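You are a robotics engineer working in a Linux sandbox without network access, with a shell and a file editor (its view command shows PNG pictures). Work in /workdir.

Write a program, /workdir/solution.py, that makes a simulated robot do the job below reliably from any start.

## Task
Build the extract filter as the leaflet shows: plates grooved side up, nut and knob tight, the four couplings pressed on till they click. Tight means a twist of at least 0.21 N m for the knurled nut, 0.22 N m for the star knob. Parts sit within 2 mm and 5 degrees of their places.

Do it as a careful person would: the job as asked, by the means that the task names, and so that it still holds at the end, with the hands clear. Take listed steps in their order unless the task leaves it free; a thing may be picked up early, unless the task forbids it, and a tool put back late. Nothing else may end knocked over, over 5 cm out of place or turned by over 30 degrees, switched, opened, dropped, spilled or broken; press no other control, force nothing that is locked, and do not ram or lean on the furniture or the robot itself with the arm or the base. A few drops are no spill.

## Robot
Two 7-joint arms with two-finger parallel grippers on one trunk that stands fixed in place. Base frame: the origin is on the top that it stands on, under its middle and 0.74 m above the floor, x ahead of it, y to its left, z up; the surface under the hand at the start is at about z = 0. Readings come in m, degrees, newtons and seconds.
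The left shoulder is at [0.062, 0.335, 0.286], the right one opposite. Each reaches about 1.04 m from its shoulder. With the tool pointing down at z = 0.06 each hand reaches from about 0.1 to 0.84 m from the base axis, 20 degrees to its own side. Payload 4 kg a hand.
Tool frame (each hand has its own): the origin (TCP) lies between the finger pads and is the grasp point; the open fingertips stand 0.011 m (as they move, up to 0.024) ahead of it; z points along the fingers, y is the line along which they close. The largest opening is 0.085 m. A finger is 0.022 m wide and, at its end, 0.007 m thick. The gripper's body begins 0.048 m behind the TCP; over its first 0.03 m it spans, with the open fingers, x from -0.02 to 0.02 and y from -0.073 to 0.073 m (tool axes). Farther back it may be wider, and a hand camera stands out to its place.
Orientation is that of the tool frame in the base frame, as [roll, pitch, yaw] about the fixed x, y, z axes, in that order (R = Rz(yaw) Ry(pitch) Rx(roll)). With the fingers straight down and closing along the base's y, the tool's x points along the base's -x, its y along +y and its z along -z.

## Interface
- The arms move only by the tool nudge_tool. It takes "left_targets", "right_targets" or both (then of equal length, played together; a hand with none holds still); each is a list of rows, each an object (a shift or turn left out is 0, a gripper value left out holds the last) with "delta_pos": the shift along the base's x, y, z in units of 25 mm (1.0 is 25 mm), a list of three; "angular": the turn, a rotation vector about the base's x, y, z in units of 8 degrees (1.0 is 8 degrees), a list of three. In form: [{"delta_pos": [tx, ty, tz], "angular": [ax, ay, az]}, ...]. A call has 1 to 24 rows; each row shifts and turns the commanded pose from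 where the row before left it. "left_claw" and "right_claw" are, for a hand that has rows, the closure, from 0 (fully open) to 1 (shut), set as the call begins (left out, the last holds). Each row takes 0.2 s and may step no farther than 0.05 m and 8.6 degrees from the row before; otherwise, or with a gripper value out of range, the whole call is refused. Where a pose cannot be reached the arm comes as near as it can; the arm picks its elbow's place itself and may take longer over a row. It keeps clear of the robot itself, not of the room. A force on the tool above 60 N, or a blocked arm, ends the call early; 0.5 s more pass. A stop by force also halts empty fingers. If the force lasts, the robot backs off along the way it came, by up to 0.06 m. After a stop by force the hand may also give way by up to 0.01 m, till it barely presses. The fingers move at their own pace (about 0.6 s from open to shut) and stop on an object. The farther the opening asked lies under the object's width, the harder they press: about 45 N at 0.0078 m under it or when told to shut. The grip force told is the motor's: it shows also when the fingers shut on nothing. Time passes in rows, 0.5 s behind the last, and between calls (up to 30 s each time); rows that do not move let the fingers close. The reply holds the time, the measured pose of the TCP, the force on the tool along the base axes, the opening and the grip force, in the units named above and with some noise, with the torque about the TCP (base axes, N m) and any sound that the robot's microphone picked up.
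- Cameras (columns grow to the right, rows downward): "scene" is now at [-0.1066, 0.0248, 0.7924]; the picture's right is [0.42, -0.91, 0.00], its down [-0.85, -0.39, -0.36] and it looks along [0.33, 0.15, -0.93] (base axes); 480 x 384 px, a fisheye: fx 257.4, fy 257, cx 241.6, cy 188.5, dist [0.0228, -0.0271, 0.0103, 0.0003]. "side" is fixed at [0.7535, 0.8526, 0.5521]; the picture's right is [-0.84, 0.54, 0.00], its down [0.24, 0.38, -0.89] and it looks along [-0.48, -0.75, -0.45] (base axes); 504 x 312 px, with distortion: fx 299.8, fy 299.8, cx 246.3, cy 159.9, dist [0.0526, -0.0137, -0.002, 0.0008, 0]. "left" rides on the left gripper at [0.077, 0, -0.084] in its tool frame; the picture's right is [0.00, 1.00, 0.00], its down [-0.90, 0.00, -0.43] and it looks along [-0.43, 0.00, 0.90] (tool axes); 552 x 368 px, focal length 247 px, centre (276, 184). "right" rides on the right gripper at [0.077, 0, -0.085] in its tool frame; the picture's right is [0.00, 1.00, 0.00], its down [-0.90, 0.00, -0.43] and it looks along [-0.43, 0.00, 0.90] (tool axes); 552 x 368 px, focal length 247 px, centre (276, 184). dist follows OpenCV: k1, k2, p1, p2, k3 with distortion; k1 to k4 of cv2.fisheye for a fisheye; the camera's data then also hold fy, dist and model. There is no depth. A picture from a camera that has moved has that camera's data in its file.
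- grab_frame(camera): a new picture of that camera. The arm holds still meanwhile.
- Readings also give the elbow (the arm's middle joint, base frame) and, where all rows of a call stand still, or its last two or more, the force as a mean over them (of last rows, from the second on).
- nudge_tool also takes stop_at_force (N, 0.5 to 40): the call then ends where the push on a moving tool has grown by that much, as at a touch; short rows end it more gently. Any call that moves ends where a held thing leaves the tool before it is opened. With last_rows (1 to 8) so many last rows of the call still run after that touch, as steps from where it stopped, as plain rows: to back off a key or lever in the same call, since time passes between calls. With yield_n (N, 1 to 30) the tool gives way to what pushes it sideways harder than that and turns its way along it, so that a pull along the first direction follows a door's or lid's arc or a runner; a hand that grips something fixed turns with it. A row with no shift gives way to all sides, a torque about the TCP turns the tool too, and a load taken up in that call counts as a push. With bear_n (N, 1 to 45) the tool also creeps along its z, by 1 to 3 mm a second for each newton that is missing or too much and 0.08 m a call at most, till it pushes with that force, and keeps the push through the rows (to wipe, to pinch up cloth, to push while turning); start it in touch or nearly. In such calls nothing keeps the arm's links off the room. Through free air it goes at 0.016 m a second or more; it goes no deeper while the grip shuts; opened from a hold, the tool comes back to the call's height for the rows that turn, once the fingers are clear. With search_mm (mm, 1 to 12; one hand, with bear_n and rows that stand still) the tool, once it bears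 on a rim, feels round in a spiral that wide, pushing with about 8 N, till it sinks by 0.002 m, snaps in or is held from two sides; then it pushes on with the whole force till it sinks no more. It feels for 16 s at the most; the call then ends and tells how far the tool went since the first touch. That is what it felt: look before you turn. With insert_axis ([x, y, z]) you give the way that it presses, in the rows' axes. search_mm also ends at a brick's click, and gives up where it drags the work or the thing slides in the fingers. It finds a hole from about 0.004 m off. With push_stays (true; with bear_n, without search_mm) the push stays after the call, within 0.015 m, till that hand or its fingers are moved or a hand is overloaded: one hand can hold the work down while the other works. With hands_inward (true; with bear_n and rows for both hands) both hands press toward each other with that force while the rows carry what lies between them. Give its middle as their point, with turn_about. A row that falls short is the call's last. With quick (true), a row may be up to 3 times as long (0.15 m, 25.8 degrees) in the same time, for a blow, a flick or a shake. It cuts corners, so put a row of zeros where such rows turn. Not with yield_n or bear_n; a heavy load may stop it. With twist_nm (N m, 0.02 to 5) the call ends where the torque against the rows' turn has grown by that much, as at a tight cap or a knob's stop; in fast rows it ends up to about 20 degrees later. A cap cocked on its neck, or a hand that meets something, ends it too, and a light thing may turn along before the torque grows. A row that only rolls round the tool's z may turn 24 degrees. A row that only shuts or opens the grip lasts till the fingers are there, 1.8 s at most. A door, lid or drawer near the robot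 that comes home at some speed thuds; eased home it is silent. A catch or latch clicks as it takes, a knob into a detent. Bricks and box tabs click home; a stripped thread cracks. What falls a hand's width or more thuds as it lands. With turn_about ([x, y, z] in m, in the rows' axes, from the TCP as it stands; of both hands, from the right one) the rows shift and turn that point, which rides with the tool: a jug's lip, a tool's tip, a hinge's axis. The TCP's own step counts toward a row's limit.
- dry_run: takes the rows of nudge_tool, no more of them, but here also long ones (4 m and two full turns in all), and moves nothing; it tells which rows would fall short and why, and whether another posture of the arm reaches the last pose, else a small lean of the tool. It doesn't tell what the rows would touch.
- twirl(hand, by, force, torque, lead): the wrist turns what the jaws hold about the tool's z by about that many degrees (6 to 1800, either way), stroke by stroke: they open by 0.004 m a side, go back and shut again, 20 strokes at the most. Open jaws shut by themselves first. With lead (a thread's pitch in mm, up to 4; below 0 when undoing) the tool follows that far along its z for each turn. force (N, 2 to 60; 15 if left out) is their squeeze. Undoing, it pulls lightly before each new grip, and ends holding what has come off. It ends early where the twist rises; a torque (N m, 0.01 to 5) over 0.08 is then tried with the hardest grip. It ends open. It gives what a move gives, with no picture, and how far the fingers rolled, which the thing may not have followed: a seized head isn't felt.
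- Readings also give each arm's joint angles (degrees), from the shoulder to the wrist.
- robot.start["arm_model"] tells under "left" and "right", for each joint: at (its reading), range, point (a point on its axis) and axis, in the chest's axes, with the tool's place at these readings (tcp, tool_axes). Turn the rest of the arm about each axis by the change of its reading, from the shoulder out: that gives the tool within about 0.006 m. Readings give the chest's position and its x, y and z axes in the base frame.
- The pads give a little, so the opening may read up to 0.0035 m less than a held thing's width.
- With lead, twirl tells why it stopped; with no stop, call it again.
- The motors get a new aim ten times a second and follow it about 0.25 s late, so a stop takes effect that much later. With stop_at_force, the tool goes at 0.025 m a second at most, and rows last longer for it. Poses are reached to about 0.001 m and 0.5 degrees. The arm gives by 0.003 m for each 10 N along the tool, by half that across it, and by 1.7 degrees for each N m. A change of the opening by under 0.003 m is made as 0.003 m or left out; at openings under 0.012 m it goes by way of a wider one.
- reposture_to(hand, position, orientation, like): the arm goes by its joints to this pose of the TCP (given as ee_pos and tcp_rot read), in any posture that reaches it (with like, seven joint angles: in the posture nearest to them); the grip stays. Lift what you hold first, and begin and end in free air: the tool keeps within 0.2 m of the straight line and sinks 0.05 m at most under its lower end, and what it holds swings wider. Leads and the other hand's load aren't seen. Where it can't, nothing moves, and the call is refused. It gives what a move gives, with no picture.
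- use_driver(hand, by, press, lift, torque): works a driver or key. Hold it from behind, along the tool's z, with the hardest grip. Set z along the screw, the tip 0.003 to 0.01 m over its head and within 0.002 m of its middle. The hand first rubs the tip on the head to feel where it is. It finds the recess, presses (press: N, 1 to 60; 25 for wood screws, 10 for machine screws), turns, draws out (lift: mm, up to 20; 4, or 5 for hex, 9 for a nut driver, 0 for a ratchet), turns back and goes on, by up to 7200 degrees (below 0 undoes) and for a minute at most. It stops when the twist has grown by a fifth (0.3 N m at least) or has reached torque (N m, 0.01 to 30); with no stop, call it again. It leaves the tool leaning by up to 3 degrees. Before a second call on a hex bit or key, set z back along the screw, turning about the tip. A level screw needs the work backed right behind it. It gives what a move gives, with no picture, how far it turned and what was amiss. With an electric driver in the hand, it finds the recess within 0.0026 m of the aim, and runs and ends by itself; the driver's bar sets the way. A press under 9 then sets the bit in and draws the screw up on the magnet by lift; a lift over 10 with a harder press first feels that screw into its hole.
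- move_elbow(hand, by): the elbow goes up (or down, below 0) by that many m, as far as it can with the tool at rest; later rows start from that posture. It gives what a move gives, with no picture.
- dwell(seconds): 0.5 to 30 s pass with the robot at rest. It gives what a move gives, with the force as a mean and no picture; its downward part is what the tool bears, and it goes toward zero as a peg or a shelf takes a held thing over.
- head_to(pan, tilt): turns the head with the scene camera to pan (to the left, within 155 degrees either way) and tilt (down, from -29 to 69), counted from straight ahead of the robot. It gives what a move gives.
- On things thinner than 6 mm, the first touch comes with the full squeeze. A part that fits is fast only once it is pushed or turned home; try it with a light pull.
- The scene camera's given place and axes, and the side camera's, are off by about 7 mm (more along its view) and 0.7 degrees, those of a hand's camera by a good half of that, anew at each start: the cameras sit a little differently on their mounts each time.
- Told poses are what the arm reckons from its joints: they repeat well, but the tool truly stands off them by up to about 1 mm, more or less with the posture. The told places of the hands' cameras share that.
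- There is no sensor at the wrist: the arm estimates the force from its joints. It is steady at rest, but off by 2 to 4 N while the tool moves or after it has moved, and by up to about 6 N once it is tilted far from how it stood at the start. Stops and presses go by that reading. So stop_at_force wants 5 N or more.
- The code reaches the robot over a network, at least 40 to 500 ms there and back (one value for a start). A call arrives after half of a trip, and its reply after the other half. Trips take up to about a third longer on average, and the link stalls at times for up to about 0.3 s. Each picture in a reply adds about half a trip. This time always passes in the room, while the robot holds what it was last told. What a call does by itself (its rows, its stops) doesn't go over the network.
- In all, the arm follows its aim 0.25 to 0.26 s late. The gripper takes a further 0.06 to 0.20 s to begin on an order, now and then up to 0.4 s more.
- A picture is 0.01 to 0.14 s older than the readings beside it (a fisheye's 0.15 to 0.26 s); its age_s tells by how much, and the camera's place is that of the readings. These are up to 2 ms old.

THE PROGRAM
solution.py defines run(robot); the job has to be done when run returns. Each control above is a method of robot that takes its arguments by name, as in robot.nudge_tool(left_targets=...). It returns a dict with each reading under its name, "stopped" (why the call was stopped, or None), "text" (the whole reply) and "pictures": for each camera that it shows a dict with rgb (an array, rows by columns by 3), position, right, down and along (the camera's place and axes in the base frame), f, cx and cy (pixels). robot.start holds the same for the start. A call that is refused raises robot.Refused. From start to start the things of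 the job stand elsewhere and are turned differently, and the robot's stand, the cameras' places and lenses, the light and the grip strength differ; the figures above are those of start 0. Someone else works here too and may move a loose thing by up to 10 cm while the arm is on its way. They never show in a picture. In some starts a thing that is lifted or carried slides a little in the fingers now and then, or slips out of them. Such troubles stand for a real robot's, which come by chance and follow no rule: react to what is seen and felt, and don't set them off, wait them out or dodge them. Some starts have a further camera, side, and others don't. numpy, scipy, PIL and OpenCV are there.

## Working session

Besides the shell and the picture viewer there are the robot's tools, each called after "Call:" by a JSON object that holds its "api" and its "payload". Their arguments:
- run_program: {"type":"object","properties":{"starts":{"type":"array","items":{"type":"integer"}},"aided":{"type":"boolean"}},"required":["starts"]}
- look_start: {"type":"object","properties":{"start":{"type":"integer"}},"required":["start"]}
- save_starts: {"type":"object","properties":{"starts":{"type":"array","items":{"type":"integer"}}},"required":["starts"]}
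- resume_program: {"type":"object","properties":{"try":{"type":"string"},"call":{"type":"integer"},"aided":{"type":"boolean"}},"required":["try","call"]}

Start 0 reads:
time_s: 0.0
left_ee_pos: [0.3553, 0.1201, 0.4012]
left_tcp_rot: [179.9, 0.0, 179.7]
left_contact_force: [0.0, 0.0, 0.0]
left_torque: [0.0, 0.0, 0.0]
left_opening: 0.0853
left_finger_force: 0.0
left_joint angles: [19.3, 7.5, -18.9, 81.6, 2.5, 91.4, 142.4]
left_elbow: [0.1121, 0.318, 0.7029]
right_ee_pos: [0.3328, -0.1756, 0.4631]
right_tcp_rot: [-180.0, 0.0, 180.0]
right_contact_force: [0.0, 0.0, 0.0]
right_torque: [0.0, 0.0, 0.0]
right_opening: 0.0853
right_finger_force: 0.0
right_joint angles: [29.3, 0.8, 0.0, 77.1, 0.0, 102.1, 150.7]
right_elbow: [0.068, -0.3321, 0.7071]
chest position: [-0.0001, -0.0002, 0.2859]
chest axes: [[1.0, 0.0, 0.0], [0.0, 1.0, 0.0], [0.0, 0.0, 1.0]]
head pan, tilt: [24.9, 68.8]
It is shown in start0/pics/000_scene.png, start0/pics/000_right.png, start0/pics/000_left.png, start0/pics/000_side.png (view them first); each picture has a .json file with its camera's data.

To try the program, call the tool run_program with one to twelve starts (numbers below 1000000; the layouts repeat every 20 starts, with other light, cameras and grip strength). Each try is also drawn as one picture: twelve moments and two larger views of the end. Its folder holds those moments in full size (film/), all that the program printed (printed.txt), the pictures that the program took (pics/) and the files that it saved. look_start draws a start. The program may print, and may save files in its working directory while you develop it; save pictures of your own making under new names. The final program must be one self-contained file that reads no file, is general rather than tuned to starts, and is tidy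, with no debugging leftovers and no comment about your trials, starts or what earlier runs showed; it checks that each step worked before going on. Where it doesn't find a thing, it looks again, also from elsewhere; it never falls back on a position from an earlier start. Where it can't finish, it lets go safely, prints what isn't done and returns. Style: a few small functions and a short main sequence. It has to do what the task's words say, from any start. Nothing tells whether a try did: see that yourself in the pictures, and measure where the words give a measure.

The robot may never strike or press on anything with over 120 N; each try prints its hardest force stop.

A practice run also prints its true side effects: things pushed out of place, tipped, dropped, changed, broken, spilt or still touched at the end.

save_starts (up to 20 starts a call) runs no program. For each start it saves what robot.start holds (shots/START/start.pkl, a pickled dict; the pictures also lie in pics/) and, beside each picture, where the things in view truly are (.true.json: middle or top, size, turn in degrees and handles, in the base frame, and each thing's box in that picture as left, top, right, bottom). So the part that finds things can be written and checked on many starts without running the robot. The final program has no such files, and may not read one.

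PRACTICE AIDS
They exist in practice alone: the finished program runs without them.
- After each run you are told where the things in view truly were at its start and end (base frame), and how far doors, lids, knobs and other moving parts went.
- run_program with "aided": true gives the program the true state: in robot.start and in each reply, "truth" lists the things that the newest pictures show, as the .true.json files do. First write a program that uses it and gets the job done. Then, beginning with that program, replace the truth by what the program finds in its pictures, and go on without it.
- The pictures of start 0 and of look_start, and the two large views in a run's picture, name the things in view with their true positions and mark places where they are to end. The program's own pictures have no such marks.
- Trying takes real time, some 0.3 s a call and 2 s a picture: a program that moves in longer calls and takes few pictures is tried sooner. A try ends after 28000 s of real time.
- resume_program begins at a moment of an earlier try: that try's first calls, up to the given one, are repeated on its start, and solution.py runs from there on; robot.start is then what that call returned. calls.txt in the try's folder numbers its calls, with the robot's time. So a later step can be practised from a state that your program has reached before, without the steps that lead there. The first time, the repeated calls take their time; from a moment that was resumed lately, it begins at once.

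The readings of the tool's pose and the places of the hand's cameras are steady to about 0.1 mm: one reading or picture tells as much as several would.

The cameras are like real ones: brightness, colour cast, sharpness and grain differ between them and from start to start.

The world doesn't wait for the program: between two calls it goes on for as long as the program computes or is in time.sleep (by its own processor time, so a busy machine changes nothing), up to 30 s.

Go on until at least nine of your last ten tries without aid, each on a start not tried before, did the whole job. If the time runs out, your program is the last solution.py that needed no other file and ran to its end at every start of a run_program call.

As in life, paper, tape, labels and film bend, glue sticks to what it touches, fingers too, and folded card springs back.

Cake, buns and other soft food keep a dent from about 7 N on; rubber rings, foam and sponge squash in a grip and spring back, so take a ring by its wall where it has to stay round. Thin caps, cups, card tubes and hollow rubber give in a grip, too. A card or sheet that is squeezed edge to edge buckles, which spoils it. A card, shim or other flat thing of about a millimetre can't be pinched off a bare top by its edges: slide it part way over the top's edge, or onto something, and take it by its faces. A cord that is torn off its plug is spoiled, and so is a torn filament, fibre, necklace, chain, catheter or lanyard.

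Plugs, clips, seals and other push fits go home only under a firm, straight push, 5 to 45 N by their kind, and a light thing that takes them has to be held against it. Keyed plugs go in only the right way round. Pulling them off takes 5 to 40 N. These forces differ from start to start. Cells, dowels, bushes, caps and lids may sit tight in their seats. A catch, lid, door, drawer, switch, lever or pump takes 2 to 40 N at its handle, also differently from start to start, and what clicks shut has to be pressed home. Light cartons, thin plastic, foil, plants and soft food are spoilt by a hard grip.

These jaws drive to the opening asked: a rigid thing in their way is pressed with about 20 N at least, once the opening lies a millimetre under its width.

```bash
cd /workdir; ls -laR . | head -60; cat start0/pics/*.json | head -150; nproc; free -g
```

```text
.:
total 16
drwxr-xr-x  4 agent agent 4096 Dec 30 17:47 .
drwxr-xr-x 22 root  root  4096 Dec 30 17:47 ..
drwxr-xr-x  2 agent agent 4096 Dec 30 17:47 pics
drwxr-xr-x  3 agent agent 4096 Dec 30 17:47 start0

./pics:
total 8
drwxr-xr-x 2 agent agent 4096 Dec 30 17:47 .
drwxr-xr-x 4 agent agent 4096 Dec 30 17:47 ..

./start0:
total 12
drwxr-xr-x 3 agent agent 4096 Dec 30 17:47 .
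drwxr-xr-x 4 agent agent 4096 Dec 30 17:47 ..
drwxr-xr-x 2 agent agent 4096 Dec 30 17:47 pics

./start0/pics:
total 1160
drwxr-xr-x 2 agent agent   4096 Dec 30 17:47 .
drwxr-xr-x 3 agent agent   4096 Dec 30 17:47 ..
-rw-r--r-- 1 agent agent    194 Jan  1  1970 000_left.json
-rw-r--r-- 1 agent agent 279063 Jan  1  1970 000_left.png
-rw-r--r-- 1 agent agent    197 Jan  1  1970 000_right.json
-rw-r--r-- 1 agent agent 295017 Jan  1  1970 000_right.png
-rw-r--r-- 1 agent agent    273 Jan  1  1970 000_scene.json
-rw-r--r-- 1 agent agent 297567 Jan  1  1970 000_scene.png
-rw-r--r-- 1 agent agent    275 Jan  1  1970 000_side.json
-rw-r--r-- 1 agent agent 279448 Jan  1  1970 000_side.png
{"position": [0.279, 0.121, 0.4855], "right": [0.0055, 1.0, 0.0005], "down": [0.9031, -0.0052, 0.4295], "along": [0.4295, -0.0018, -0.9031], "f": 246.8, "cx": 276.0, "cy": 184.0, "age_s": 0.017}{"position": [0.2554, -0.1752, 0.5471], "right": [0.001, 1.0, -0.0012], "down": [0.9031, -0.0003, 0.4294], "along": [0.4294, -0.0015, -0.9031], "f": 246.8, "cx": 276.0, "cy": 184.0, "age_s": 0.044}{"position": [-0.1066, 0.0248, 0.7924], "right": [0.421, -0.9071, 0.0], "down": [-0.8454, -0.3924, -0.3624], "along": [0.3287, 0.1526, -0.932], "f": 257.4, "cx": 241.6, "cy": 188.5, "fy": 257.0, "dist": [0.0228, -0.0271, 0.0103, 0.0003], "model": "fisheye", "age_s": 0.252}{"position": [0.7535, 0.8526, 0.5521], "right": [-0.8417, 0.5399, 0.0], "down": [0.2444, 0.381, -0.8917], "along": [-0.4814, -0.7505, -0.4527], "f": 299.8, "cx": 246.3, "cy": 159.9, "fy": 299.8, "dist": [0.0526, -0.0137, -0.002, 0.0008, 0], "model": "radial", "age_s": 0.104}2
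               total        used        free      shared  buff/cache   available
Mem:               3           0           3           0           0           3
Swap:              0           0           0
```

View /workdir/start0/pics/000_scene.png

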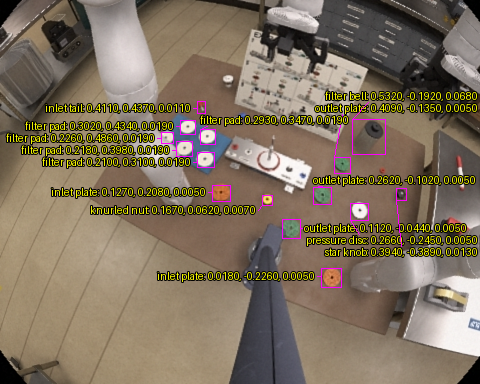

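View /workdir/start0/pics/000_right.png

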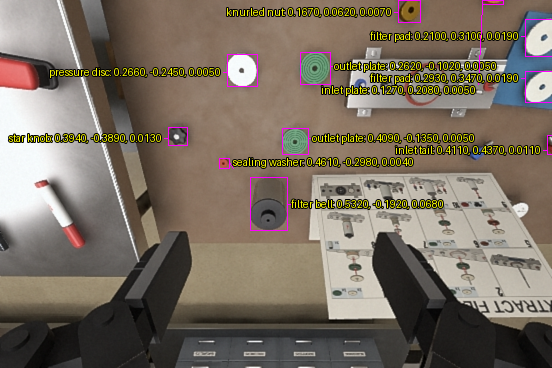

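View /workdir/start0/pics/000_left.png

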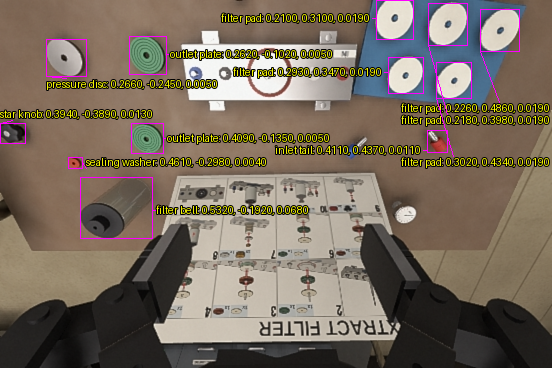

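View /workdir/start0/pics/000_side.png

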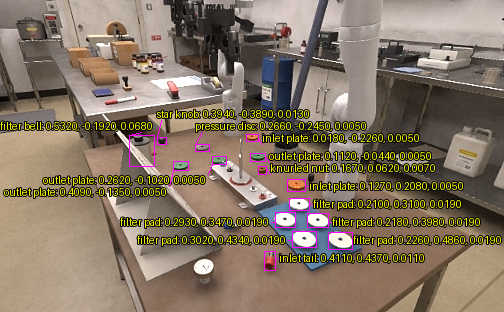

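Call:
{"api": "save_starts", "payload": {"starts": [0,1,2,3,4,5,6,7,8,9,10,11,12,13,14,15,16,17,18,19]}}

```text
shots/0: start.pkl, pics/000_scene.true.json, pics/000_right.true.json, pics/000_left.true.json, pics/000_side.true.json
shots/1: start.pkl, pics/000_scene.true.json, pics/000_right.true.json, pics/000_left.true.json, pics/000_side.true.json
shots/2: start.pkl, pics/000_scene.true.json, pics/000_right.true.json, pics/000_left.true.json, pics/000_side.true.json
shots/3: start.pkl, pics/000_scene.true.json, pics/000_right.true.json, pics/000_left.true.json, pics/000_side.true.json
shots/4: start.pkl, pics/000_scene.true.json, pics/000_right.true.json, pics/000_left.true.json, pics/000_side.true.json
shots/5: start.pkl, pics/000_scene.true.json, pics/000_right.true.json, pics/000_left.true.json, pics/000_side.true.json
shots/6: start.pkl, pics/000_scene.true.json, pics/000_right.true.json, pics/000_left.true.json, pics/000_side.true.json
shots/7: start.pkl, pics/000_scene.true.json, pics/000_right.true.json, pics/000_left.true.json, pics/000_side.true.json
shots/8: start.pkl, pics/000_scene.true.json, pics/000_right.true.json, pics/000_left.true.json, pics/000_side.true.json
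shots/9: start.pkl, pics/000_scene.true.json, pics/000_right.true.json, pics/000_left.true.json, pics/000_side.true.json
shots/10: start.pkl, pics/000_scene.true.json, pics/000_right.true.json, pics/000_left.true.json, pics/000_side.true.json
shots/11: start.pkl, pics/000_scene.true.json, pics/000_right.true.json, pics/000_left.true.json, pics/000_side.true.json
shots/12: start.pkl, pics/000_scene.true.json, pics/000_right.true.json, pics/000_left.true.json, pics/000_side.true.json
shots/13: start.pkl, pics/000_scene.true.json, pics/000_right.true.json, pics/000_left.true.json, pics/000_side.true.json
shots/14: start.pkl, pics/000_scene.true.json, pics/000_right.true.json, pics/000_left.true.json, pics/000_side.true.json
shots/15: start.pkl, pics/000_scene.true.json, pics/000_right.true.json, pics/000_left.true.json, pics/000_side.true.json
shots/16: start.pkl, pics/000_scene.true.json, pics/000_right.true.json, pics/000_left.true.json, pics/000_side.true.json
shots/17: start.pkl, pics/000_scene.true.json, pics/000_right.true.json, pics/000_left.true.json, pics/000_side.true.json
shots/18: start.pkl, pics/000_scene.true.json, pics/000_right.true.json, pics/000_left.true.json, pics/000_side.true.json
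shots/19: start.pkl, pics/000_scene.true.json, pics/000_right.true.json, pics/000_left.true.json, pics/000_side.true.json
```

Call:
{"api": "look_start", "payload": {"start": 1}}

```text
time_s: 0.0
left_ee_pos: [0.3759, -0.0074, 0.4643]
left_tcp_rot: [180.0, 0.0, 180.0]
left_contact_force: [0.0, 0.0, 0.0]
left_torque: [0.0, 0.0, 0.0]
left_opening: 0.0851
left_finger_force: 0.1
left_joint angles: [48.8, 22.9, 4.2, 48.5, -1.7, 108.7, 134.5]
left_elbow: [0.172, 0.2101, 0.6729]
right_ee_pos: [0.2805, -0.2508, 0.4556]
right_tcp_rot: [-180.0, 0.0, 180.0]
right_contact_force: [0.0, 0.0, 0.0]
right_torque: [0.0, 0.0, 0.0]
right_opening: 0.0851
right_finger_force: 0.1
right_joint angles: [74.7, -15.5, 37.3, 89.1, 9.6, 103.2, 143.7]
right_elbow: [0.038, -0.4369, 0.6921]
chest position: [-0.0001, -0.0, 0.2859]
chest axes: [[1.0, 0.0, 0.0], [0.0, 1.0, 0.0], [0.0, 0.0, 1.0]]
head pan, tilt: [14.6, 68.8]
pictures: runs/002_start1/pics/000_scene.png, runs/002_start1/pics/000_right.png, runs/002_start1/pics/000_left.png, runs/002_start1/pics/000_side.png
```

```bash
cd /workdir; ls shots/0 shots/0/pics; for f in shots/0/pics/*.true.json; do echo $f; cat $f; echo; done; python3 -c "
import pickle
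d=pickle.load(open('shots/0/start.pkl','rb'))
for k,v in d.items():
    if k=='pictures':
        for c,p in v.items(): print(c,{a:(b if a!='rgb' else b.shape) for a,b in p.items()})
    else: print(k,v)
"; python3 -V; pip list 2>/dev/null
```

```text
shots/0:
pics
start.pkl

shots/0/pics:
000_left.json
000_left.png
000_left.true.json
000_right.json
000_right.png
000_right.true.json
000_scene.json
000_scene.png
000_scene.true.json
000_side.json
000_side.png
000_side.true.json
shots/0/pics/000_left.true.json
{"time_s": 0.0, "things": [{"name": "outlet plate", "centre": [0.262, -0.102, 0.005], "size": [0.058, 0.058, 0.01], "yaw": 9.0, "tilt": 0, "foot_top_z": [0.0, 0.01], "box": [129, 36, 166, 74]}, {"name": "filter pad", "centre": [0.226, 0.486, 0.019], "size": [0.058, 0.058, 0.004], "yaw": -95.0, "tilt": 0, "foot_top_z": [0.017, 0.021], "box": [480, 9, 519, 51]}, {"name": "inlet plate", "centre": [0.018, -0.226, 0.005], "size": [0.058, 0.058, 0.01], "yaw": 73.0, "tilt": 0, "foot_top_z": [0.0, 0.01]}, {"name": "filter pad", "centre": [0.218, 0.398, 0.019], "size": [0.058, 0.058, 0.004], "yaw": -95.0, "tilt": 0, "foot_top_z": [0.017, 0.021], "box": [428, 3, 467, 45]}, {"name": "outlet plate", "centre": [0.409, -0.135, 0.005], "size": [0.058, 0.058, 0.01], "yaw": 78.0, "tilt": 0, "foot_top_z": [0.0, 0.01], "box": [131, 123, 163, 153]}, {"name": "filter pad", "centre": [0.21, 0.31, 0.019], "size": [0.058, 0.058, 0.004], "yaw": -95.0, "tilt": 0, "foot_top_z": [0.017, 0.021], "box": [376, 0, 413, 39]}, {"name": "inlet plate", "centre": [0.127, 0.208, 0.005], "size": [0.058, 0.058, 0.01], "yaw": 64.0, "tilt": 0, "foot_top_z": [0.0, 0.01]}, {"name": "filter pad", "centre": [0.302, 0.434, 0.019], "size": [0.058, 0.058, 0.004], "yaw": -95.0, "tilt": 0, "foot_top_z": [0.017, 0.021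], "box": [436, 62, 471, 98]}, {"name": "outlet plate", "centre": [0.112, -0.044, 0.005], "size": [0.058, 0.058, 0.01], "yaw": -75.0, "tilt": 0, "foot_top_z": [0.0, 0.01]}, {"name": "filter pad", "centre": [0.293, 0.347, 0.019], "size": [0.058, 0.058, 0.004], "yaw": -95.0, "tilt": 0, "foot_top_z": [0.017, 0.021], "box": [388, 57, 423, 93]}, {"name": "pressure disc", "centre": [0.266, -0.245, 0.005], "size": [0.058, 0.058, 0.01], "yaw": 150.0, "tilt": 0, "foot_top_z": [0.0, 0.01], "box": [46, 39, 86, 76]}, {"name": "filter bell", "centre": [0.532, -0.192, 0.068], "size": [0.074, 0.074, 0.135], "yaw": 133.0, "tilt": 0, "foot_top_z": [0.0, 0.135], "box": [80, 177, 152, 238]}, {"name": "sealing washer", "centre": [0.461, -0.298, 0.004], "size": [0.022, 0.021, 0.008], "yaw": -111.0, "tilt": 0, "foot_top_z": [0.0, 0.008], "box": [68, 157, 82, 168]}, {"name": "knurled nut", "centre": [0.167, 0.062, 0.007], "size": [0.032, 0.03, 0.014], "yaw": 64.0, "tilt": 0, "foot_top_z": [0.0, 0.014]}, {"name": "star knob", "centre": [0.394, -0.389, 0.013], "size": [0.035, 0.04, 0.025], "yaw": -110.0, "tilt": 0, "foot_top_z": [0.0, 0.025], "box": [0, 123, 25, 143]}, {"name": "inlet tail", "centre": [0.411, 0.437, 0.011], "size": [0.022, 0.022, 0.048], "yaw": -135.0, "tilt": 90, "foot_top_z": [0.0, 0.022], "box": [427, 130, 447, 152]}]}
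shots/0/pics/000_right.true.json
{"time_s": 0.0, "things": [{"name": "outlet plate", "centre": [0.262, -0.102, 0.005], "size": [0.058, 0.058, 0.01], "yaw": 9.0, "tilt": 0, "foot_top_z": [0.0, 0.01], "box": [300, 52, 330, 84]}, {"name": "filter pad", "centre": [0.226, 0.486, 0.019], "size": [0.058, 0.058, 0.004], "yaw": -95.0, "tilt": 0, "foot_top_z": [0.017, 0.021]}, {"name": "inlet plate", "centre": [0.018, -0.226, 0.005], "size": [0.058, 0.058, 0.01], "yaw": 73.0, "tilt": 0, "foot_top_z": [0.0, 0.01]}, {"name": "filter pad", "centre": [0.218, 0.398, 0.019], "size": [0.058, 0.058, 0.004], "yaw": -95.0, "tilt": 0, "foot_top_z": [0.017, 0.021]}, {"name": "outlet plate", "centre": [0.409, -0.135, 0.005], "size": [0.058, 0.058, 0.01], "yaw": 78.0, "tilt": 0, "foot_top_z": [0.0, 0.01], "box": [282, 128, 308, 154]}, {"name": "filter pad", "centre": [0.21, 0.31, 0.019], "size": [0.058, 0.058, 0.004], "yaw": -95.0, "tilt": 0, "foot_top_z": [0.017, 0.021], "box": [525, 19, 552, 56]}, {"name": "inlet plate", "centre": [0.127, 0.208, 0.005], "size": [0.058, 0.058, 0.01], "yaw": 64.0, "tilt": 0, "foot_top_z": [0.0, 0.01], "box": [482, 0, 503, 4]}, {"name": "filter pad", "centre": [0.302, 0.434, 0.019], "size": [0.058, 0.058, 0.004], "yaw": -95.0, "tilt": 0, "foot_top_z": [0.017, 0.021]}, {"name": "outlet plate", "centre": [0.112, -0.044, 0.005], "size": [0.058, 0.058, 0.01], "yaw": -75.0, "tilt": 0, "foot_top_z": [0.0, 0.01]}, {"name": "filter pad", "centre": [0.293, 0.347, 0.019], "size": [0.058, 0.058, 0.004], "yaw": -95.0, "tilt": 0, "foot_top_z": [0.017, 0.021], "box": [525, 71, 552, 102]}, {"name": "pressure disc", "centre": [0.266, -0.245, 0.005], "size": [0.058, 0.058, 0.01], "yaw": 150.0, "tilt": 0, "foot_top_z": [0.0, 0.01], "box": [227, 54, 257, 86]}, {"name": "filter bell",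 "centre": [0.532, -0.192, 0.068], "size": [0.074, 0.074, 0.135], "yaw": 133.0, "tilt": 0, "foot_top_z": [0.0, 0.135], "box": [250, 177, 287, 230]}, {"name": "sealing washer", "centre": [0.461, -0.298, 0.004], "size": [0.022, 0.021, 0.008], "yaw": -111.0, "tilt": 0, "foot_top_z": [0.0, 0.008], "box": [219, 158, 229, 168]}, {"name": "knurled nut", "centre": [0.167, 0.062, 0.007], "size": [0.032, 0.03, 0.014], "yaw": 64.0, "tilt": 0, "foot_top_z": [0.0, 0.014], "box": [398, 0, 420, 22]}, {"name": "star knob", "centre": [0.394, -0.389, 0.013], "size": [0.035, 0.04, 0.025], "yaw": -110.0, "tilt": 0, "foot_top_z": [0.0, 0.025], "box": [168, 127, 187, 145]}, {"name": "inlet tail", "centre": [0.411, 0.437, 0.011], "size": [0.022, 0.022, 0.048], "yaw": -135.0, "tilt": 90, "foot_top_z": [0.0, 0.022], "box": [547, 135, 552, 154]}]}
shots/0/pics/000_scene.true.json
{"time_s": 0.0, "things": [{"name": "outlet plate", "centre": [0.262, -0.102, 0.005], "size": [0.058, 0.058, 0.01], "yaw": 9.0, "tilt": 0, "foot_top_z": [0.0, 0.01], "box": [313, 187, 331, 204]}, {"name": "filter pad", "centre": [0.226, 0.486, 0.019], "size": [0.058, 0.058, 0.004], "yaw": -95.0, "tilt": 0, "foot_top_z": [0.017, 0.021], "box": [161, 132, 173, 143]}, {"name": "inlet plate", "centre": [0.018, -0.226, 0.005], "size": [0.058, 0.058, 0.01], "yaw": 73.0, "tilt": 0, "foot_top_z": [0.0, 0.01], "box": [321, 268, 341, 287]}, {"name": "filter pad", "centre": [0.218, 0.398, 0.019], "size": [0.058, 0.058, 0.004], "yaw": -95.0, "tilt": 0, "foot_top_z": [0.017, 0.021], "box": [176, 141, 192, 156]}, {"name": "outlet plate", "centre": [0.409, -0.135, 0.005], "size": [0.058, 0.058, 0.01], "yaw": 78.0, "tilt": 0, "foot_top_z": [0.0, 0.01], "box": [334, 157, 350, 173]}, {"name": "filter pad", "centre": [0.21, 0.31, 0.019], "size":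 [0.058, 0.058, 0.004], "yaw": -95.0, "tilt": 0, "foot_top_z": [0.017, 0.021], "box": [197, 152, 214, 167]}, {"name": "inlet plate", "centre": [0.127, 0.208, 0.005], "size": [0.058, 0.058, 0.01], "yaw": 64.0, "tilt": 0, "foot_top_z": [0.0, 0.01], "box": [212, 185, 230, 201]}, {"name": "filter pad", "centre": [0.302, 0.434, 0.019], "size": [0.058, 0.058, 0.004], "yaw": -95.0, "tilt": 0, "foot_top_z": [0.017, 0.021], "box": [180, 120, 195, 134]}, {"name": "outlet plate", "centre": [0.112, -0.044, 0.005], "size": [0.058, 0.058, 0.01], "yaw": -75.0, "tilt": 0, "foot_top_z": [0.0, 0.01], "box": [282, 219, 300, 238]}, {"name": "filter pad", "centre": [0.293, 0.347, 0.019], "size": [0.058, 0.058, 0.004], "yaw": -95.0, "tilt": 0, "foot_top_z": [0.017, 0.021], "box": [200, 129, 215, 144]}, {"name": "pressure disc", "centre": [0.266, -0.245, 0.005], "size": [0.058, 0.058, 0.01], "yaw": 150.0, "tilt": 0, "foot_top_z": [0.0, 0.01], "box": [350, 203, 368, 220]}, {"name": "filter bell", "centre": [0.532, -0.192, 0.068], "size": [0.074, 0.074, 0.135], "yaw": 133.0, "tilt": 0, "foot_top_z": [0.0, 0.135], "box": [352, 119, 385, 154]}, {"name": "sealing washer", "centre": [0.461, -0.298, 0.004], "size": [0.022, 0.021, 0.008], "yaw": -111.0, "tilt": 0, "foot_top_z": [0.0, 0.008]}, {"name": "knurled nut", "centre": [0.167, 0.062, 0.007], "size": [0.032, 0.03, 0.014], "yaw": 64.0, "tilt": 0, "foot_top_z": [0.0, 0.014], "box": [262, 195, 272, 205]}, {"name": "star knob", "centre": [0.394, -0.389, 0.013], "size": [0.035, 0.04, 0.025], "yaw": -110.0, "tilt": 0, "foot_top_z": [0.0, 0.025], "box": [396, 188, 406, 200]}, {"name": "inlet tail", "centre": [0.411, 0.437, 0.011], "size": [0.022, 0.022, 0.048], "yaw": -135.0, "tilt": 90, "foot_top_z": [0.0, 0.022], "box": [197, 101, 205, 113]}]}
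shots/0/pics/000_side.true.json
{"time_s": 0.0, "things": [{"name": "outlet plate", "centre": [0.262, -0.102, 0.005], "size": [0.058, 0.058, 0.01], "yaw": 9.0, "tilt": 0, "foot_top_z": [0.0, 0.01], "box": [212, 156, 226, 164]}, {"name": "filter pad", "centre": [0.226, 0.486, 0.019], "size": [0.058, 0.058, 0.004], "yaw": -95.0, "tilt": 0, "foot_top_z": [0.017, 0.021], "box": [328, 232, 352, 249]}, {"name": "inlet plate", "centre": [0.018, -0.226, 0.005], "size": [0.058, 0.058, 0.01], "yaw": 73.0, "tilt": 0, "foot_top_z": [0.0, 0.01], "box": [246, 134, 258, 141]}, {"name": "filter pad", "centre": [0.218, 0.398, 0.019], "size": [0.058, 0.058, 0.004], "yaw": -95.0, "tilt": 0, "foot_top_z": [0.017, 0.021], "box": [307, 213, 328, 227]}, {"name": "outlet plate", "centre": [0.409, -0.135, 0.005], "size": [0.058, 0.058, 0.01], "yaw": 78.0, "tilt": 0, "foot_top_z": [0.0, 0.01], "box": [173, 161, 188, 170]}, {"name": "filter pad", "centre": [0.21, 0.31, 0.019], "size": [0.058, 0.058, 0.004], "yaw": -95.0, "tilt": 0, "foot_top_z": [0.017, 0.021], "box": [289, 198, 309, 210]}, {"name": "inlet plate", "centre": [0.127, 0.208, 0.005], "size": [0.058, 0.058, 0.01], "yaw": 64.0, "tilt": 0, "foot_top_z": [0.0, 0.01], "box": [287, 179, 305, 191]}, {"name": "filter pad", "centre": [0.302, 0.434, 0.019], "size": [0.058, 0.058, 0.004], "yaw": -95.0, "tilt": 0, "foot_top_z": [0.017, 0.021], "box": [292, 231, 316, 247]}, {"name": "outlet plate", "centre": [0.112, -0.044, 0.005], "size": [0.058, 0.058, 0.01], "yaw": -75.0, "tilt": 0, "foot_top_z": [0.0, 0.01], "box": [250, 153, 265, 161]}, {"name": "filter pad", "centre": [0.293, 0.347, 0.019], "size": [0.058, 0.058, 0.004], "yaw": -95.0, "tilt": 0, "foot_top_z": [0.017, 0.021], "box": [275, 212, 295, 227]}, {"name": "pressure disc", "centre": [0.266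, -0.245, 0.005], "size": [0.058, 0.058, 0.01], "yaw": 150.0, "tilt": 0, "foot_top_z": [0.0, 0.01], "box": [195, 144, 209, 151]}, {"name": "filter bell", "centre": [0.532, -0.192, 0.068], "size": [0.074, 0.074, 0.135], "yaw": 133.0, "tilt": 0, "foot_top_z": [0.0, 0.135], "box": [129, 135, 154, 166]}, {"name": "sealing washer", "centre": [0.461, -0.298, 0.004], "size": [0.022, 0.021, 0.008], "yaw": -111.0, "tilt": 0, "foot_top_z": [0.0, 0.008]}, {"name": "knurled nut", "centre": [0.167, 0.062, 0.007], "size": [0.032, 0.03, 0.014], "yaw": 64.0, "tilt": 0, "foot_top_z": [0.0, 0.014], "box": [258, 166, 266, 174]}, {"name": "star knob", "centre": [0.394, -0.389, 0.013], "size": [0.035, 0.04, 0.025], "yaw": -110.0, "tilt": 0, "foot_top_z": [0.0, 0.025], "box": [157, 137, 166, 144]}, {"name": "inlet tail", "centre": [0.411, 0.437, 0.011], "size": [0.022, 0.022, 0.048], "yaw": -135.0, "tilt": 90, "foot_top_z": [0.0, 0.022], "box": [264, 251, 275, 270]}]}
stopped None
text time_s: 0.0
left_ee_pos: [0.3553, 0.1201, 0.4012]
left_tcp_rot: [179.9, 0.0, 179.7]
left_contact_force: [0.0, 0.0, 0.0]
left_torque: [0.0, 0.0, 0.0]
left_opening: 0.0853
left_finger_force: 0.0
left_joint angles: [19.3, 7.5, -18.9, 81.6, 2.5, 91.4, 142.4]
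left_elbow: [0.1121, 0.318, 0.7029]
right_ee_pos: [0.3328, -0.1756, 0.4631]
right_tcp_rot: [-180.0, 0.0, 180.0]
right_contact_force: [0.0, 0.0, 0.0]
right_torque: [0.0, 0.0, 0.0]
right_opening: 0.0853
right_finger_force: 0.0
right_joint angles: [29.3, 0.8, 0.0, 77.1, 0.0, 102.1, 150.7]
right_elbow: [0.068, -0.3321, 0.7071]
chest position: [-0.0001, -0.0002, 0.2859]
chest axes: [[1.0, 0.0, 0.0], [0.0, 1.0, 0.0], [0.0, 0.0, 1.0]]
head pan, tilt: [24.9, 68.8]
time_s 0.0
left_ee_pos [0.3553, 0.1201, 0.4012]
left_tcp_rot [179.9, 0.0, 179.7]
left_contact_force [0.0, 0.0, 0.0]
left_torque [0.0, 0.0, 0.0]
left_opening 0.0853
left_finger_force 0.0
left_joint angles [19.3, 7.5, -18.9, 81.6, 2.5, 91.4, 142.4]
left_elbow [0.1121, 0.318, 0.7029]
right_ee_pos [0.3328, -0.1756, 0.4631]
right_tcp_rot [-180.0, 0.0, 180.0]
right_contact_force [0.0, 0.0, 0.0]
right_torque [0.0, 0.0, 0.0]
right_opening 0.0853
right_finger_force 0.0
right_joint angles [29.3, 0.8, 0.0, 77.1, 0.0, 102.1, 150.7]
right_elbow [0.068, -0.3321, 0.7071]
chest position [-0.0001, -0.0002, 0.2859]
chest axes [[1.0, 0.0, 0.0], [0.0, 1.0, 0.0], [0.0, 0.0, 1.0]]
head pan, tilt [24.9, 68.8]
scene {'position': array([-0.1066,  0.0248,  0.7924]), 'right': array([ 0.421 , -0.9071,  0.    ]), 'down': array([-0.8454, -0.3924, -0.3624]), 'along': array([ 0.3287,  0.1526, -0.932 ]), 'f': 257.4, 'cx': 241.6, 'cy': 188.5, 'fy': 257.0, 'dist': array([ 0.0228, -0.0271,  0.0103,  0.0003]), 'model': 'fisheye', 'age_s': 0.252, 'rgb': (384, 480, 3)}
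right {'position': array([ 0.2554, -0.1752,  0.5471]), 'right': array([ 0.001 ,  1.    , -0.0012]), 'down': array([ 9.031e-01, -3.000e-04,  4.294e-01]), 'along': array([ 0.4294, -0.0015, -0.9031]), 'f': 246.8, 'cx': 276.0, 'cy': 184.0, 'age_s': 0.044, 'rgb': (368, 552, 3)}
left {'position': array([0.279 , 0.121 , 0.4855]), 'right': array([5.5e-03, 1.0e+00, 5.0e-04]), 'down': array([ 0.9031, -0.0052,  0.4295]), 'along': array([ 0.4295, -0.0018, -0.9031]), 'f': 246.8, 'cx': 276.0, 'cy': 184.0, 'age_s': 0.017, 'rgb': (368, 552, 3)}
side {'position': array([0.7535, 0.8526, 0.5521]), 'right': array([-0.8417,  0.5399,  0.    ]), 'down': array([ 0.2444,  0.381 , -0.8917]), 'along': array([-0.4814, -0.7505, -0.4527]), 'f': 299.8, 'cx': 246.3, 'cy': 159.9, 'fy': 299.8, 'dist': array([ 0.0526, -0.0137, -0.002 ,  0.0008,  0.    ]), 'model': 'radial', 'age_s': 0.104, 'rgb': (312, 504, 3)}
arm_model {'left': {'at': [19.27, 7.49, -18.86, 81.58, 2.49, 91.35, 142.37], 'range': [[-175.0, 175.0], [-126.0, 126.0], [-175.0, 175.0], [2.0, 145.0], [-175.0, 175.0], [-117.0, 117.0], [-175.0, 175.0]], 'point': [[0.06, 0.33, -0.1283], [0.0618, 0.3351, 0.0], [0.0898, 0.332, 0.2086], [0.1117, 0.318, 0.4175], [0.2722, 0.1849, 0.4226], [0.3556, 0.1196, 0.425], [0.3556, 0.1197, 0.2576]], 'axis': [[0.0, 0.0, -1.0], [0.33, 0.944, 0.0], [0.123, -0.043, 0.9915], [0.6149, 0.7875, -0.0421], [0.7886, -0.6145, 0.0232], [0.6147, 0.7888, 0.0014], [0.0005, 0.0013, -1.0]], 'slides': [False, False, False, False, False, False, False], 'tcp': [0.3556, 0.1199, 0.1155], 'tool_axes': [[-1.0, 0.0052, -0.0005], [0.0052, 1.0, 0.0013], [0.0005, 0.0013, -1.0]]}, 'right': {'at': [29.29, 0.84, -0.01, 77.05, 0.01, 102.1, 150.65], 'range': [[-175.0, 175.0], [-126.0, 126.0], [-175.0, 175.0], [2.0, 145.0], [-175.0, 175.0], [-117.0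, 117.0], [-175.0, 175.0]], 'point': [[0.06, -0.33, -0.1283], [0.0626, -0.3347, 0.0], [0.0684, -0.3387, 0.2104], [0.068, -0.3317, 0.4208], [0.2426, -0.2264, 0.4645], [0.3329, -0.1755, 0.4867], [0.3328, -0.1754, 0.3192]], 'axis': [[0.0, 0.0, 1.0], [-0.4892, 0.8722, 0.0], [-0.0128, -0.0072, -0.9999], [-0.4894, 0.872, 0.0], [-0.8527, -0.4786, -0.2097], [-0.4894, 0.8721, -0.0002], [-0.0001, 0.0002, 1.0]], 'slides': [False, False, False, False, False, False, False], 'tcp': [0.3328, -0.1754, 0.1772], 'tool_axes': [[-1.0, 0.0008, -0.0001], [0.0008, 1.0, -0.0002], [0.0001, -0.0002, -1.0]]}}
Python 3.13.15
```

View /workdir/runs/002_start1/pics/000_scene.png

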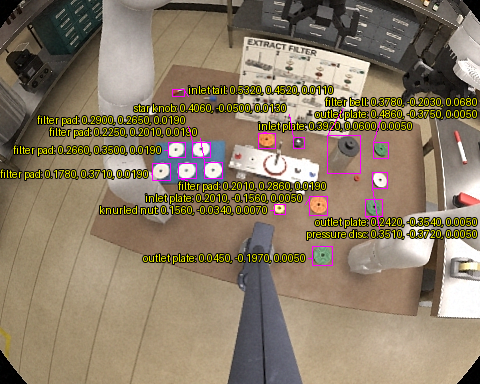

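```bash
cd /workdir; mkdir -p tmp; python3 -c "
import json,glob,pickle
import numpy as np
for s in range(20):
    seen={}
    for f in glob.glob(f'shots/{s}/pics/*.true.json'):
        for t in json.load(open(f))['things']:
            seen[(t['name'],tuple(t['centre']))]=t
    d=pickle.load(open(f'shots/{s}/start.pkl','rb'))
    print('--',s,list(d['pictures']),d['left_ee_pos'],d['right_ee_pos'],d['head pan, tilt'],d['chest position'])
    for k in sorted(seen):
        t=seen[k]
        if s<2 or t['name'] not in('filter pad',):print('  ',t['name'],t['centre'],t['size'],t['yaw'],t['tilt'],{a:b for a,b in t.items() if a not in ('name','centre','size','yaw','tilt','foot_top_z','box')})
" > tmp/truth.txt; head -90 tmp/truth.txt; grep -- '--' tmp/truth.txt; python3 -c "
import cv2,scipy,numpy,PIL
print(cv2.__version__,scipy.__version__,numpy.__version__)
a=cv2.imread('shots/1/pics/000_scene.png'); cv2.imwrite('tmp/a.png',cv2.resize(a,None,fx=3,fy=3,interpolation=cv2.INTER_CUBIC))
"; python3 -c "import matplotlib"; python3 -c "import torch"; python3 -c "import sklearn"; python3 -c "import mujoco"
```

```text
-- 0 ['scene', 'right', 'left', 'side'] [0.3553, 0.1201, 0.4012] [0.3328, -0.1756, 0.4631] [24.9, 68.8] [-0.0001, -0.0002, 0.2859]
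   filter bell [0.532, -0.192, 0.068] [0.074, 0.074, 0.135] 133.0 0 {}
   filter pad [0.21, 0.31, 0.019] [0.058, 0.058, 0.004] -95.0 0 {}
   filter pad [0.218, 0.398, 0.019] [0.058, 0.058, 0.004] -95.0 0 {}
   filter pad [0.226, 0.486, 0.019] [0.058, 0.058, 0.004] -95.0 0 {}
   filter pad [0.293, 0.347, 0.019] [0.058, 0.058, 0.004] -95.0 0 {}
   filter pad [0.302, 0.434, 0.019] [0.058, 0.058, 0.004] -95.0 0 {}
   inlet plate [0.018, -0.226, 0.005] [0.058, 0.058, 0.01] 73.0 0 {}
   inlet plate [0.127, 0.208, 0.005] [0.058, 0.058, 0.01] 64.0 0 {}
   inlet tail [0.411, 0.437, 0.011] [0.022, 0.022, 0.048] -135.0 90 {}
   knurled nut [0.167, 0.062, 0.007] [0.032, 0.03, 0.014] 64.0 0 {}
   outlet plate [0.112, -0.044, 0.005] [0.058, 0.058, 0.01] -75.0 0 {}
   outlet plate [0.262, -0.102, 0.005] [0.058, 0.058, 0.01] 9.0 0 {}
   outlet plate [0.409, -0.135, 0.005] [0.058, 0.058, 0.01] 78.0 0 {}
   pressure disc [0.266, -0.245, 0.005] [0.058, 0.058, 0.01] 150.0 0 {}
   sealing washer [0.461, -0.298, 0.004] [0.022, 0.021, 0.008] -111.0 0 {}
   star knob [0.394, -0.389, 0.013] [0.035, 0.04, 0.025] -110.0 0 {}
-- 1 ['scene', 'right', 'left', 'side'] [0.3759, -0.0074, 0.4643] [0.2805, -0.2508, 0.4556] [14.6, 68.8] [-0.0001, -0.0, 0.2859]
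   filter bell [0.378, -0.203, 0.068] [0.074, 0.074, 0.135] -64.0 0 {}
   filter pad [0.178, 0.371, 0.019] [0.058, 0.058, 0.004] -74.0 0 {}
   filter pad [0.201, 0.286, 0.019] [0.058, 0.058, 0.004] -74.0 0 {}
   filter pad [0.225, 0.201, 0.019] [0.058, 0.058, 0.004] -74.0 0 {}
   filter pad [0.266, 0.35, 0.019] [0.058, 0.058, 0.004] -74.0 0 {}
   filter pad [0.29, 0.265, 0.019] [0.058, 0.058, 0.004] -74.0 0 {}
   inlet plate [0.201, -0.156, 0.005] [0.058, 0.058, 0.01] 92.0 0 {}
   inlet plate [0.392, 0.06, 0.005] [0.058, 0.058, 0.01] -126.0 0 {}
   inlet tail [0.532, 0.452, 0.011] [0.022, 0.022, 0.048] -49.0 90 {}
   knurled nut [0.156, -0.034, 0.007] [0.032, 0.03, 0.014] -18.0 0 {}
   outlet plate [0.045, -0.197, 0.005] [0.058, 0.058, 0.01] 16.0 0 {}
   outlet plate [0.242, -0.354, 0.005] [0.058, 0.058, 0.01] 63.0 0 {}
   outlet plate [0.486, -0.375, 0.005] [0.058, 0.058, 0.01] 66.0 0 {}
   pressure disc [0.351, -0.372, 0.005] [0.058, 0.058, 0.01] -15.0 0 {}
   sealing washer [0.334, -0.282, 0.004] [0.022, 0.021, 0.008] -111.0 0 {}
   star knob [0.406, -0.05, 0.013] [0.035, 0.04, 0.025] 179.0 0 {}
-- 2 ['scene', 'right', 'left', 'side'] [0.46, 0.011, 0.3666] [0.3322, -0.3182, 0.4287] [-11.3, 56.2] [0.0001, 0.0, 0.2859]
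   filter bell [0.388, -0.003, 0.068] [0.074, 0.074, 0.135] -46.0 0 {}
   inlet plate [0.195, -0.028, 0.005] [0.058, 0.058, 0.01] 115.0 0 {}
   inlet plate [0.252, -0.172, 0.005] [0.058, 0.058, 0.01] 70.0 0 {}
   inlet tail [0.554, 0.218, 0.011] [0.022, 0.022, 0.048] -142.0 90 {}
   knurled nut [0.288, -0.245, 0.007] [0.032, 0.03, 0.014] -8.0 0 {}
   outlet plate [0.071, -0.097, 0.005] [0.058, 0.058, 0.01] -175.0 0 {}
   outlet plate [0.181, -0.347, 0.005] [0.058, 0.058, 0.01] -48.0 0 {}
   outlet plate [0.372, -0.152, 0.005] [0.058, 0.058, 0.01] 148.0 0 {}
   pressure disc [0.386, -0.378, 0.005] [0.058, 0.058, 0.01] -23.0 0 {}
   sealing washer [0.215, -0.262, 0.004] [0.022, 0.021, 0.008] -171.0 0 {}
   star knob [0.468, -0.47, 0.013] [0.035, 0.04, 0.025] 107.0 0 {}
-- 3 ['scene', 'right', 'left', 'side'] [0.2934, 0.2358, 0.452] [0.4559, -0.0613, 0.3992] [8.1, 61.2] [-0.0001, -0.0001, 0.2858]
   filter bell [0.333, -0.313, 0.068] [0.074, 0.074, 0.135] 92.0 0 {}
   inlet plate [0.009, -0.094, 0.005] [0.058, 0.058, 0.01] -82.0 0 {}
   inlet plate [0.118, 0.078, 0.005] [0.058, 0.058, 0.01] -163.0 0 {}
   inlet tail [0.016, 0.447, 0.011] [0.022, 0.022, 0.048] -51.0 90 {}
   knurled nut [0.343, 0.118, 0.007] [0.032, 0.03, 0.014] 2.0 0 {}
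   outlet plate [0.121, 0.217, 0.005] [0.058, 0.058, 0.01] -8.0 0 {}
   outlet plate [0.19, -0.318, 0.005] [0.058, 0.058, 0.01] 42.0 0 {}
   outlet plate [0.376, -0.004, 0.005] [0.058, 0.058, 0.01] 70.0 0 {}
   pressure disc [0.273, -0.216, 0.005] [0.058, 0.058, 0.01] -128.0 0 {}
   sealing washer [0.301, -0.059, 0.004] [0.022, 0.021, 0.008] 64.0 0 {}
   star knob [0.227, -0.084, 0.013] [0.035, 0.04, 0.025] 34.0 0 {}
-- 4 ['scene', 'right', 'left', 'side'] [0.3278, 0.1847, 0.4623] [0.365, -0.0914, 0.3949] [10.7, 64.1] [-0.0, -0.0001, 0.2859]
   filter bell [0.574, -0.292, 0.068] [0.074, 0.074, 0.135] 62.0 0 {}
   inlet plate [0.294, -0.085, 0.005] [0.058, 0.058, 0.01] -85.0 0 {}
   inlet plate [0.39, 0.065, 0.005] [0.058, 0.058, 0.01] -127.0 0 {}
   inlet tail [0.12, 0.245, 0.011] [0.022, 0.022, 0.048] 177.0 90 {}
   knurled nut [0.39, -0.182, 0.007] [0.032, 0.03, 0.014] 117.0 0 {}
   outlet plate [0.117, 0.039, 0.005] [0.058, 0.058, 0.01] 75.0 0 {}
   outlet plate [0.201, 0.095, 0.005] [0.058, 0.058, 0.01] -82.0 0 {}
   outlet plate [0.391, -0.073, 0.005] [0.058, 0.058, 0.01] -8.0 0 {}
   pressure disc [0.078, -0.164, 0.005] [0.058, 0.058, 0.01] -136.0 0 {}
   sealing washer [0.365, -0.424, 0.004] [0.022, 0.021, 0.008] 130.0 0 {}
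   star knob [0.461, -0.219, 0.013] [0.035, 0.04, 0.025] 92.0 0 {}
-- 5 ['scene', 'right', 'left', 'side'] [0.5383, 0.0735, 0.3638] [0.3068, -0.218, 0.4384] [-20.5, 61.3] [0.0001, 0.0002, 0.2857]
   filter bell [0.416, -0.132, 0.068] [0.074, 0.074, 0.135] -113.0 0 {}
   inlet plate [0.196, -0.342, 0.005] [0.058, 0.058, 0.01] 136.0 0 {}
   inlet plate [0.538, -0.261, 0.005] [0.058, 0.058, 0.01] 78.0 0 {}
   inlet tail [0.552, 0.279, 0.011] [0.022, 0.022, 0.048] 106.0 90 {}
   knurled nut [0.428, -0.024, 0.007] [0.032, 0.03, 0.014] 142.0 0 {}
   outlet plate [0.186, 0.008, 0.005] [0.058, 0.058, 0.01] -174.0 0 {}
   outlet plate [0.397, -0.316, 0.005] [0.058, 0.058, 0.01] 171.0 0 {}
   outlet plate [0.596, -0.394, 0.005] [0.058, 0.058, 0.01] 21.0 0 {}
   pressure disc [0.185, -0.488, 0.005] [0.058, 0.058, 0.01] 161.0 0 {}
   sealing washer [0.284, -0.167, 0.004] [0.022, 0.021, 0.008] -89.0 0 {}
   star knob [0.22, -0.164, 0.013] [0.035, 0.04, 0.025] -13.0 0 {}
-- 6 ['scene', 'right', 'left', 'side'] [0.3759, -0.0039, 0.4506] [0.3192, -0.331, 0.4159] [18.9, 61.6] [0.0001, -0.0002, 0.2859]
   filter bell [0.316, -0.205, 0.068] [0.074, 0.074, 0.135] 19.0 0 {}
   inlet plate [0.152, -0.451, 0.005] [0.058, 0.058, 0.01] -3.0 0 {}
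   inlet plate [0.423, 0.009, 0.005] [0.058, 0.058, 0.01] -36.0 0 {}
   inlet tail [0.413, 0.147, 0.011] [0.022, 0.022, 0.048] 97.0 90 {}
   knurled nut [0.442, -0.075, 0.007] [0.032, 0.03, 0.014] 18.0 0 {}
   outlet plate [0.059, -0.214, 0.005] [0.058, 0.058, 0.01] -65.0 0 {}
   outlet plate [0.197, -0.211, 0.005] [0.058, 0.058, 0.01] 132.0 0 {}
-- 0 ['scene', 'right', 'left', 'side'] [0.3553, 0.1201, 0.4012] [0.3328, -0.1756, 0.4631] [24.9, 68.8] [-0.0001, -0.0002, 0.2859]
-- 1 ['scene', 'right', 'left', 'side'] [0.3759, -0.0074, 0.4643] [0.2805, -0.2508, 0.4556] [14.6, 68.8] [-0.0001, -0.0, 0.2859]
-- 2 ['scene', 'right', 'left', 'side'] [0.46, 0.011, 0.3666] [0.3322, -0.3182, 0.4287] [-11.3, 56.2] [0.0001, 0.0, 0.2859]
-- 3 ['scene', 'right', 'left', 'side'] [0.2934, 0.2358, 0.452] [0.4559, -0.0613, 0.3992] [8.1, 61.2] [-0.0001, -0.0001, 0.2858]
-- 4 ['scene', 'right', 'left', 'side'] [0.3278, 0.1847, 0.4623] [0.365, -0.0914, 0.3949] [10.7, 64.1] [-0.0, -0.0001, 0.2859]
-- 5 ['scene', 'right', 'left', 'side'] [0.5383, 0.0735, 0.3638] [0.3068, -0.218, 0.4384] [-20.5, 61.3] [0.0001, 0.0002, 0.2857]
-- 6 ['scene', 'right', 'left', 'side'] [0.3759, -0.0039, 0.4506] [0.3192, -0.331, 0.4159] [18.9, 61.6] [0.0001, -0.0002, 0.2859]
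-- 7 ['scene', 'right', 'left', 'side'] [0.454, 0.0736, 0.399] [0.2893, -0.2403, 0.4343] [-5.5, 66.5] [-0.0001, -0.0001, 0.2857]
-- 8 ['scene', 'right', 'left', 'side'] [0.4596, 0.0193, 0.3757] [0.3094, -0.3407, 0.4249] [0.5, 58.2] [-0.0001, -0.0, 0.2858]
-- 9 ['scene', 'right', 'left', 'side'] [0.3379, 0.1658, 0.4092] [0.3446, -0.1502, 0.4028] [23.9, 52.9] [0.0, -0.0, 0.2858]
-- 10 ['scene', 'right', 'left', 'side'] [0.3524, 0.1306, 0.4316] [0.3411, -0.1583, 0.4659] [3.4, 66.4] [-0.0002, -0.0, 0.2858]
-- 11 ['scene', 'right', 'left', 'side'] [0.4598, -0.003, 0.3854] [0.4083, -0.4279, 0.413] [2.2, 43.3] [-0.0, 0.0001, 0.2857]
-- 12 ['scene', 'right', 'left', 'side'] [0.376, -0.0125, 0.4693] [0.3942, -0.4881, 0.3639] [-16.9, 63.2] [-0.0002, 0.0001, 0.2858]
-- 13 ['scene', 'right', 'left', 'side'] [0.2595, 0.2722, 0.4616] [0.4559, 0.0581, 0.3815] [33.5, 47.8] [-0.0, -0.0001, 0.2857]
-- 14 ['scene', 'right', 'left', 'side'] [0.3735, 0.0472, 0.4608] [0.3521, -0.2959, 0.3607] [-9.1, 56.0] [0.0001, 0.0, 0.2859]
-- 15 ['scene', 'right', 'left', 'side'] [0.4595, -0.0184, 0.3702] [0.342, -0.4224, 0.4419] [-6.2, 59.6] [0.0001, -0.0, 0.2858]
-- 16 ['scene', 'right', 'left', 'side'] [0.3624, 0.1001, 0.4401] [0.3391, -0.1623, 0.3938] [30.4, 56.2] [0.0001, -0.0002, 0.2859]
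-- 17 ['scene', 'right', 'left', 'side'] [0.4591, 0.0147, 0.4352] [0.3364, -0.313, 0.3753] [-4.2, 61.7] [-0.0002, -0.0001, 0.2856]
-- 18 ['scene', 'right', 'left', 'side'] [0.4534, 0.0776, 0.3675] [0.3423, -0.3072, 0.388] [5.9, 60.4] [0.0001, 0.0, 0.2859]
-- 19 ['scene', 'right', 'left', 'side'] [0.459, -0.0211, 0.4024] [0.3576, -0.4089, 0.4295] [-19.3, 65.4] [-0.0001, 0.0001, 0.2857]
4.12.0 1.16.1 2.3.5Traceback (most recent call last):
  File "<string>", line 1, in <module>
    import matplotlib
ModuleNotFoundError: No module named 'matplotlib'
Traceback (most recent call last):
  File "<string>", line 1, in <module>
    import torch
ModuleNotFoundError: No module named 'torch'
Traceback (most recent call last):
  File "<string>", line 1, in <module>
    import sklearn
ModuleNotFoundError: No module named 'sklearn'
```

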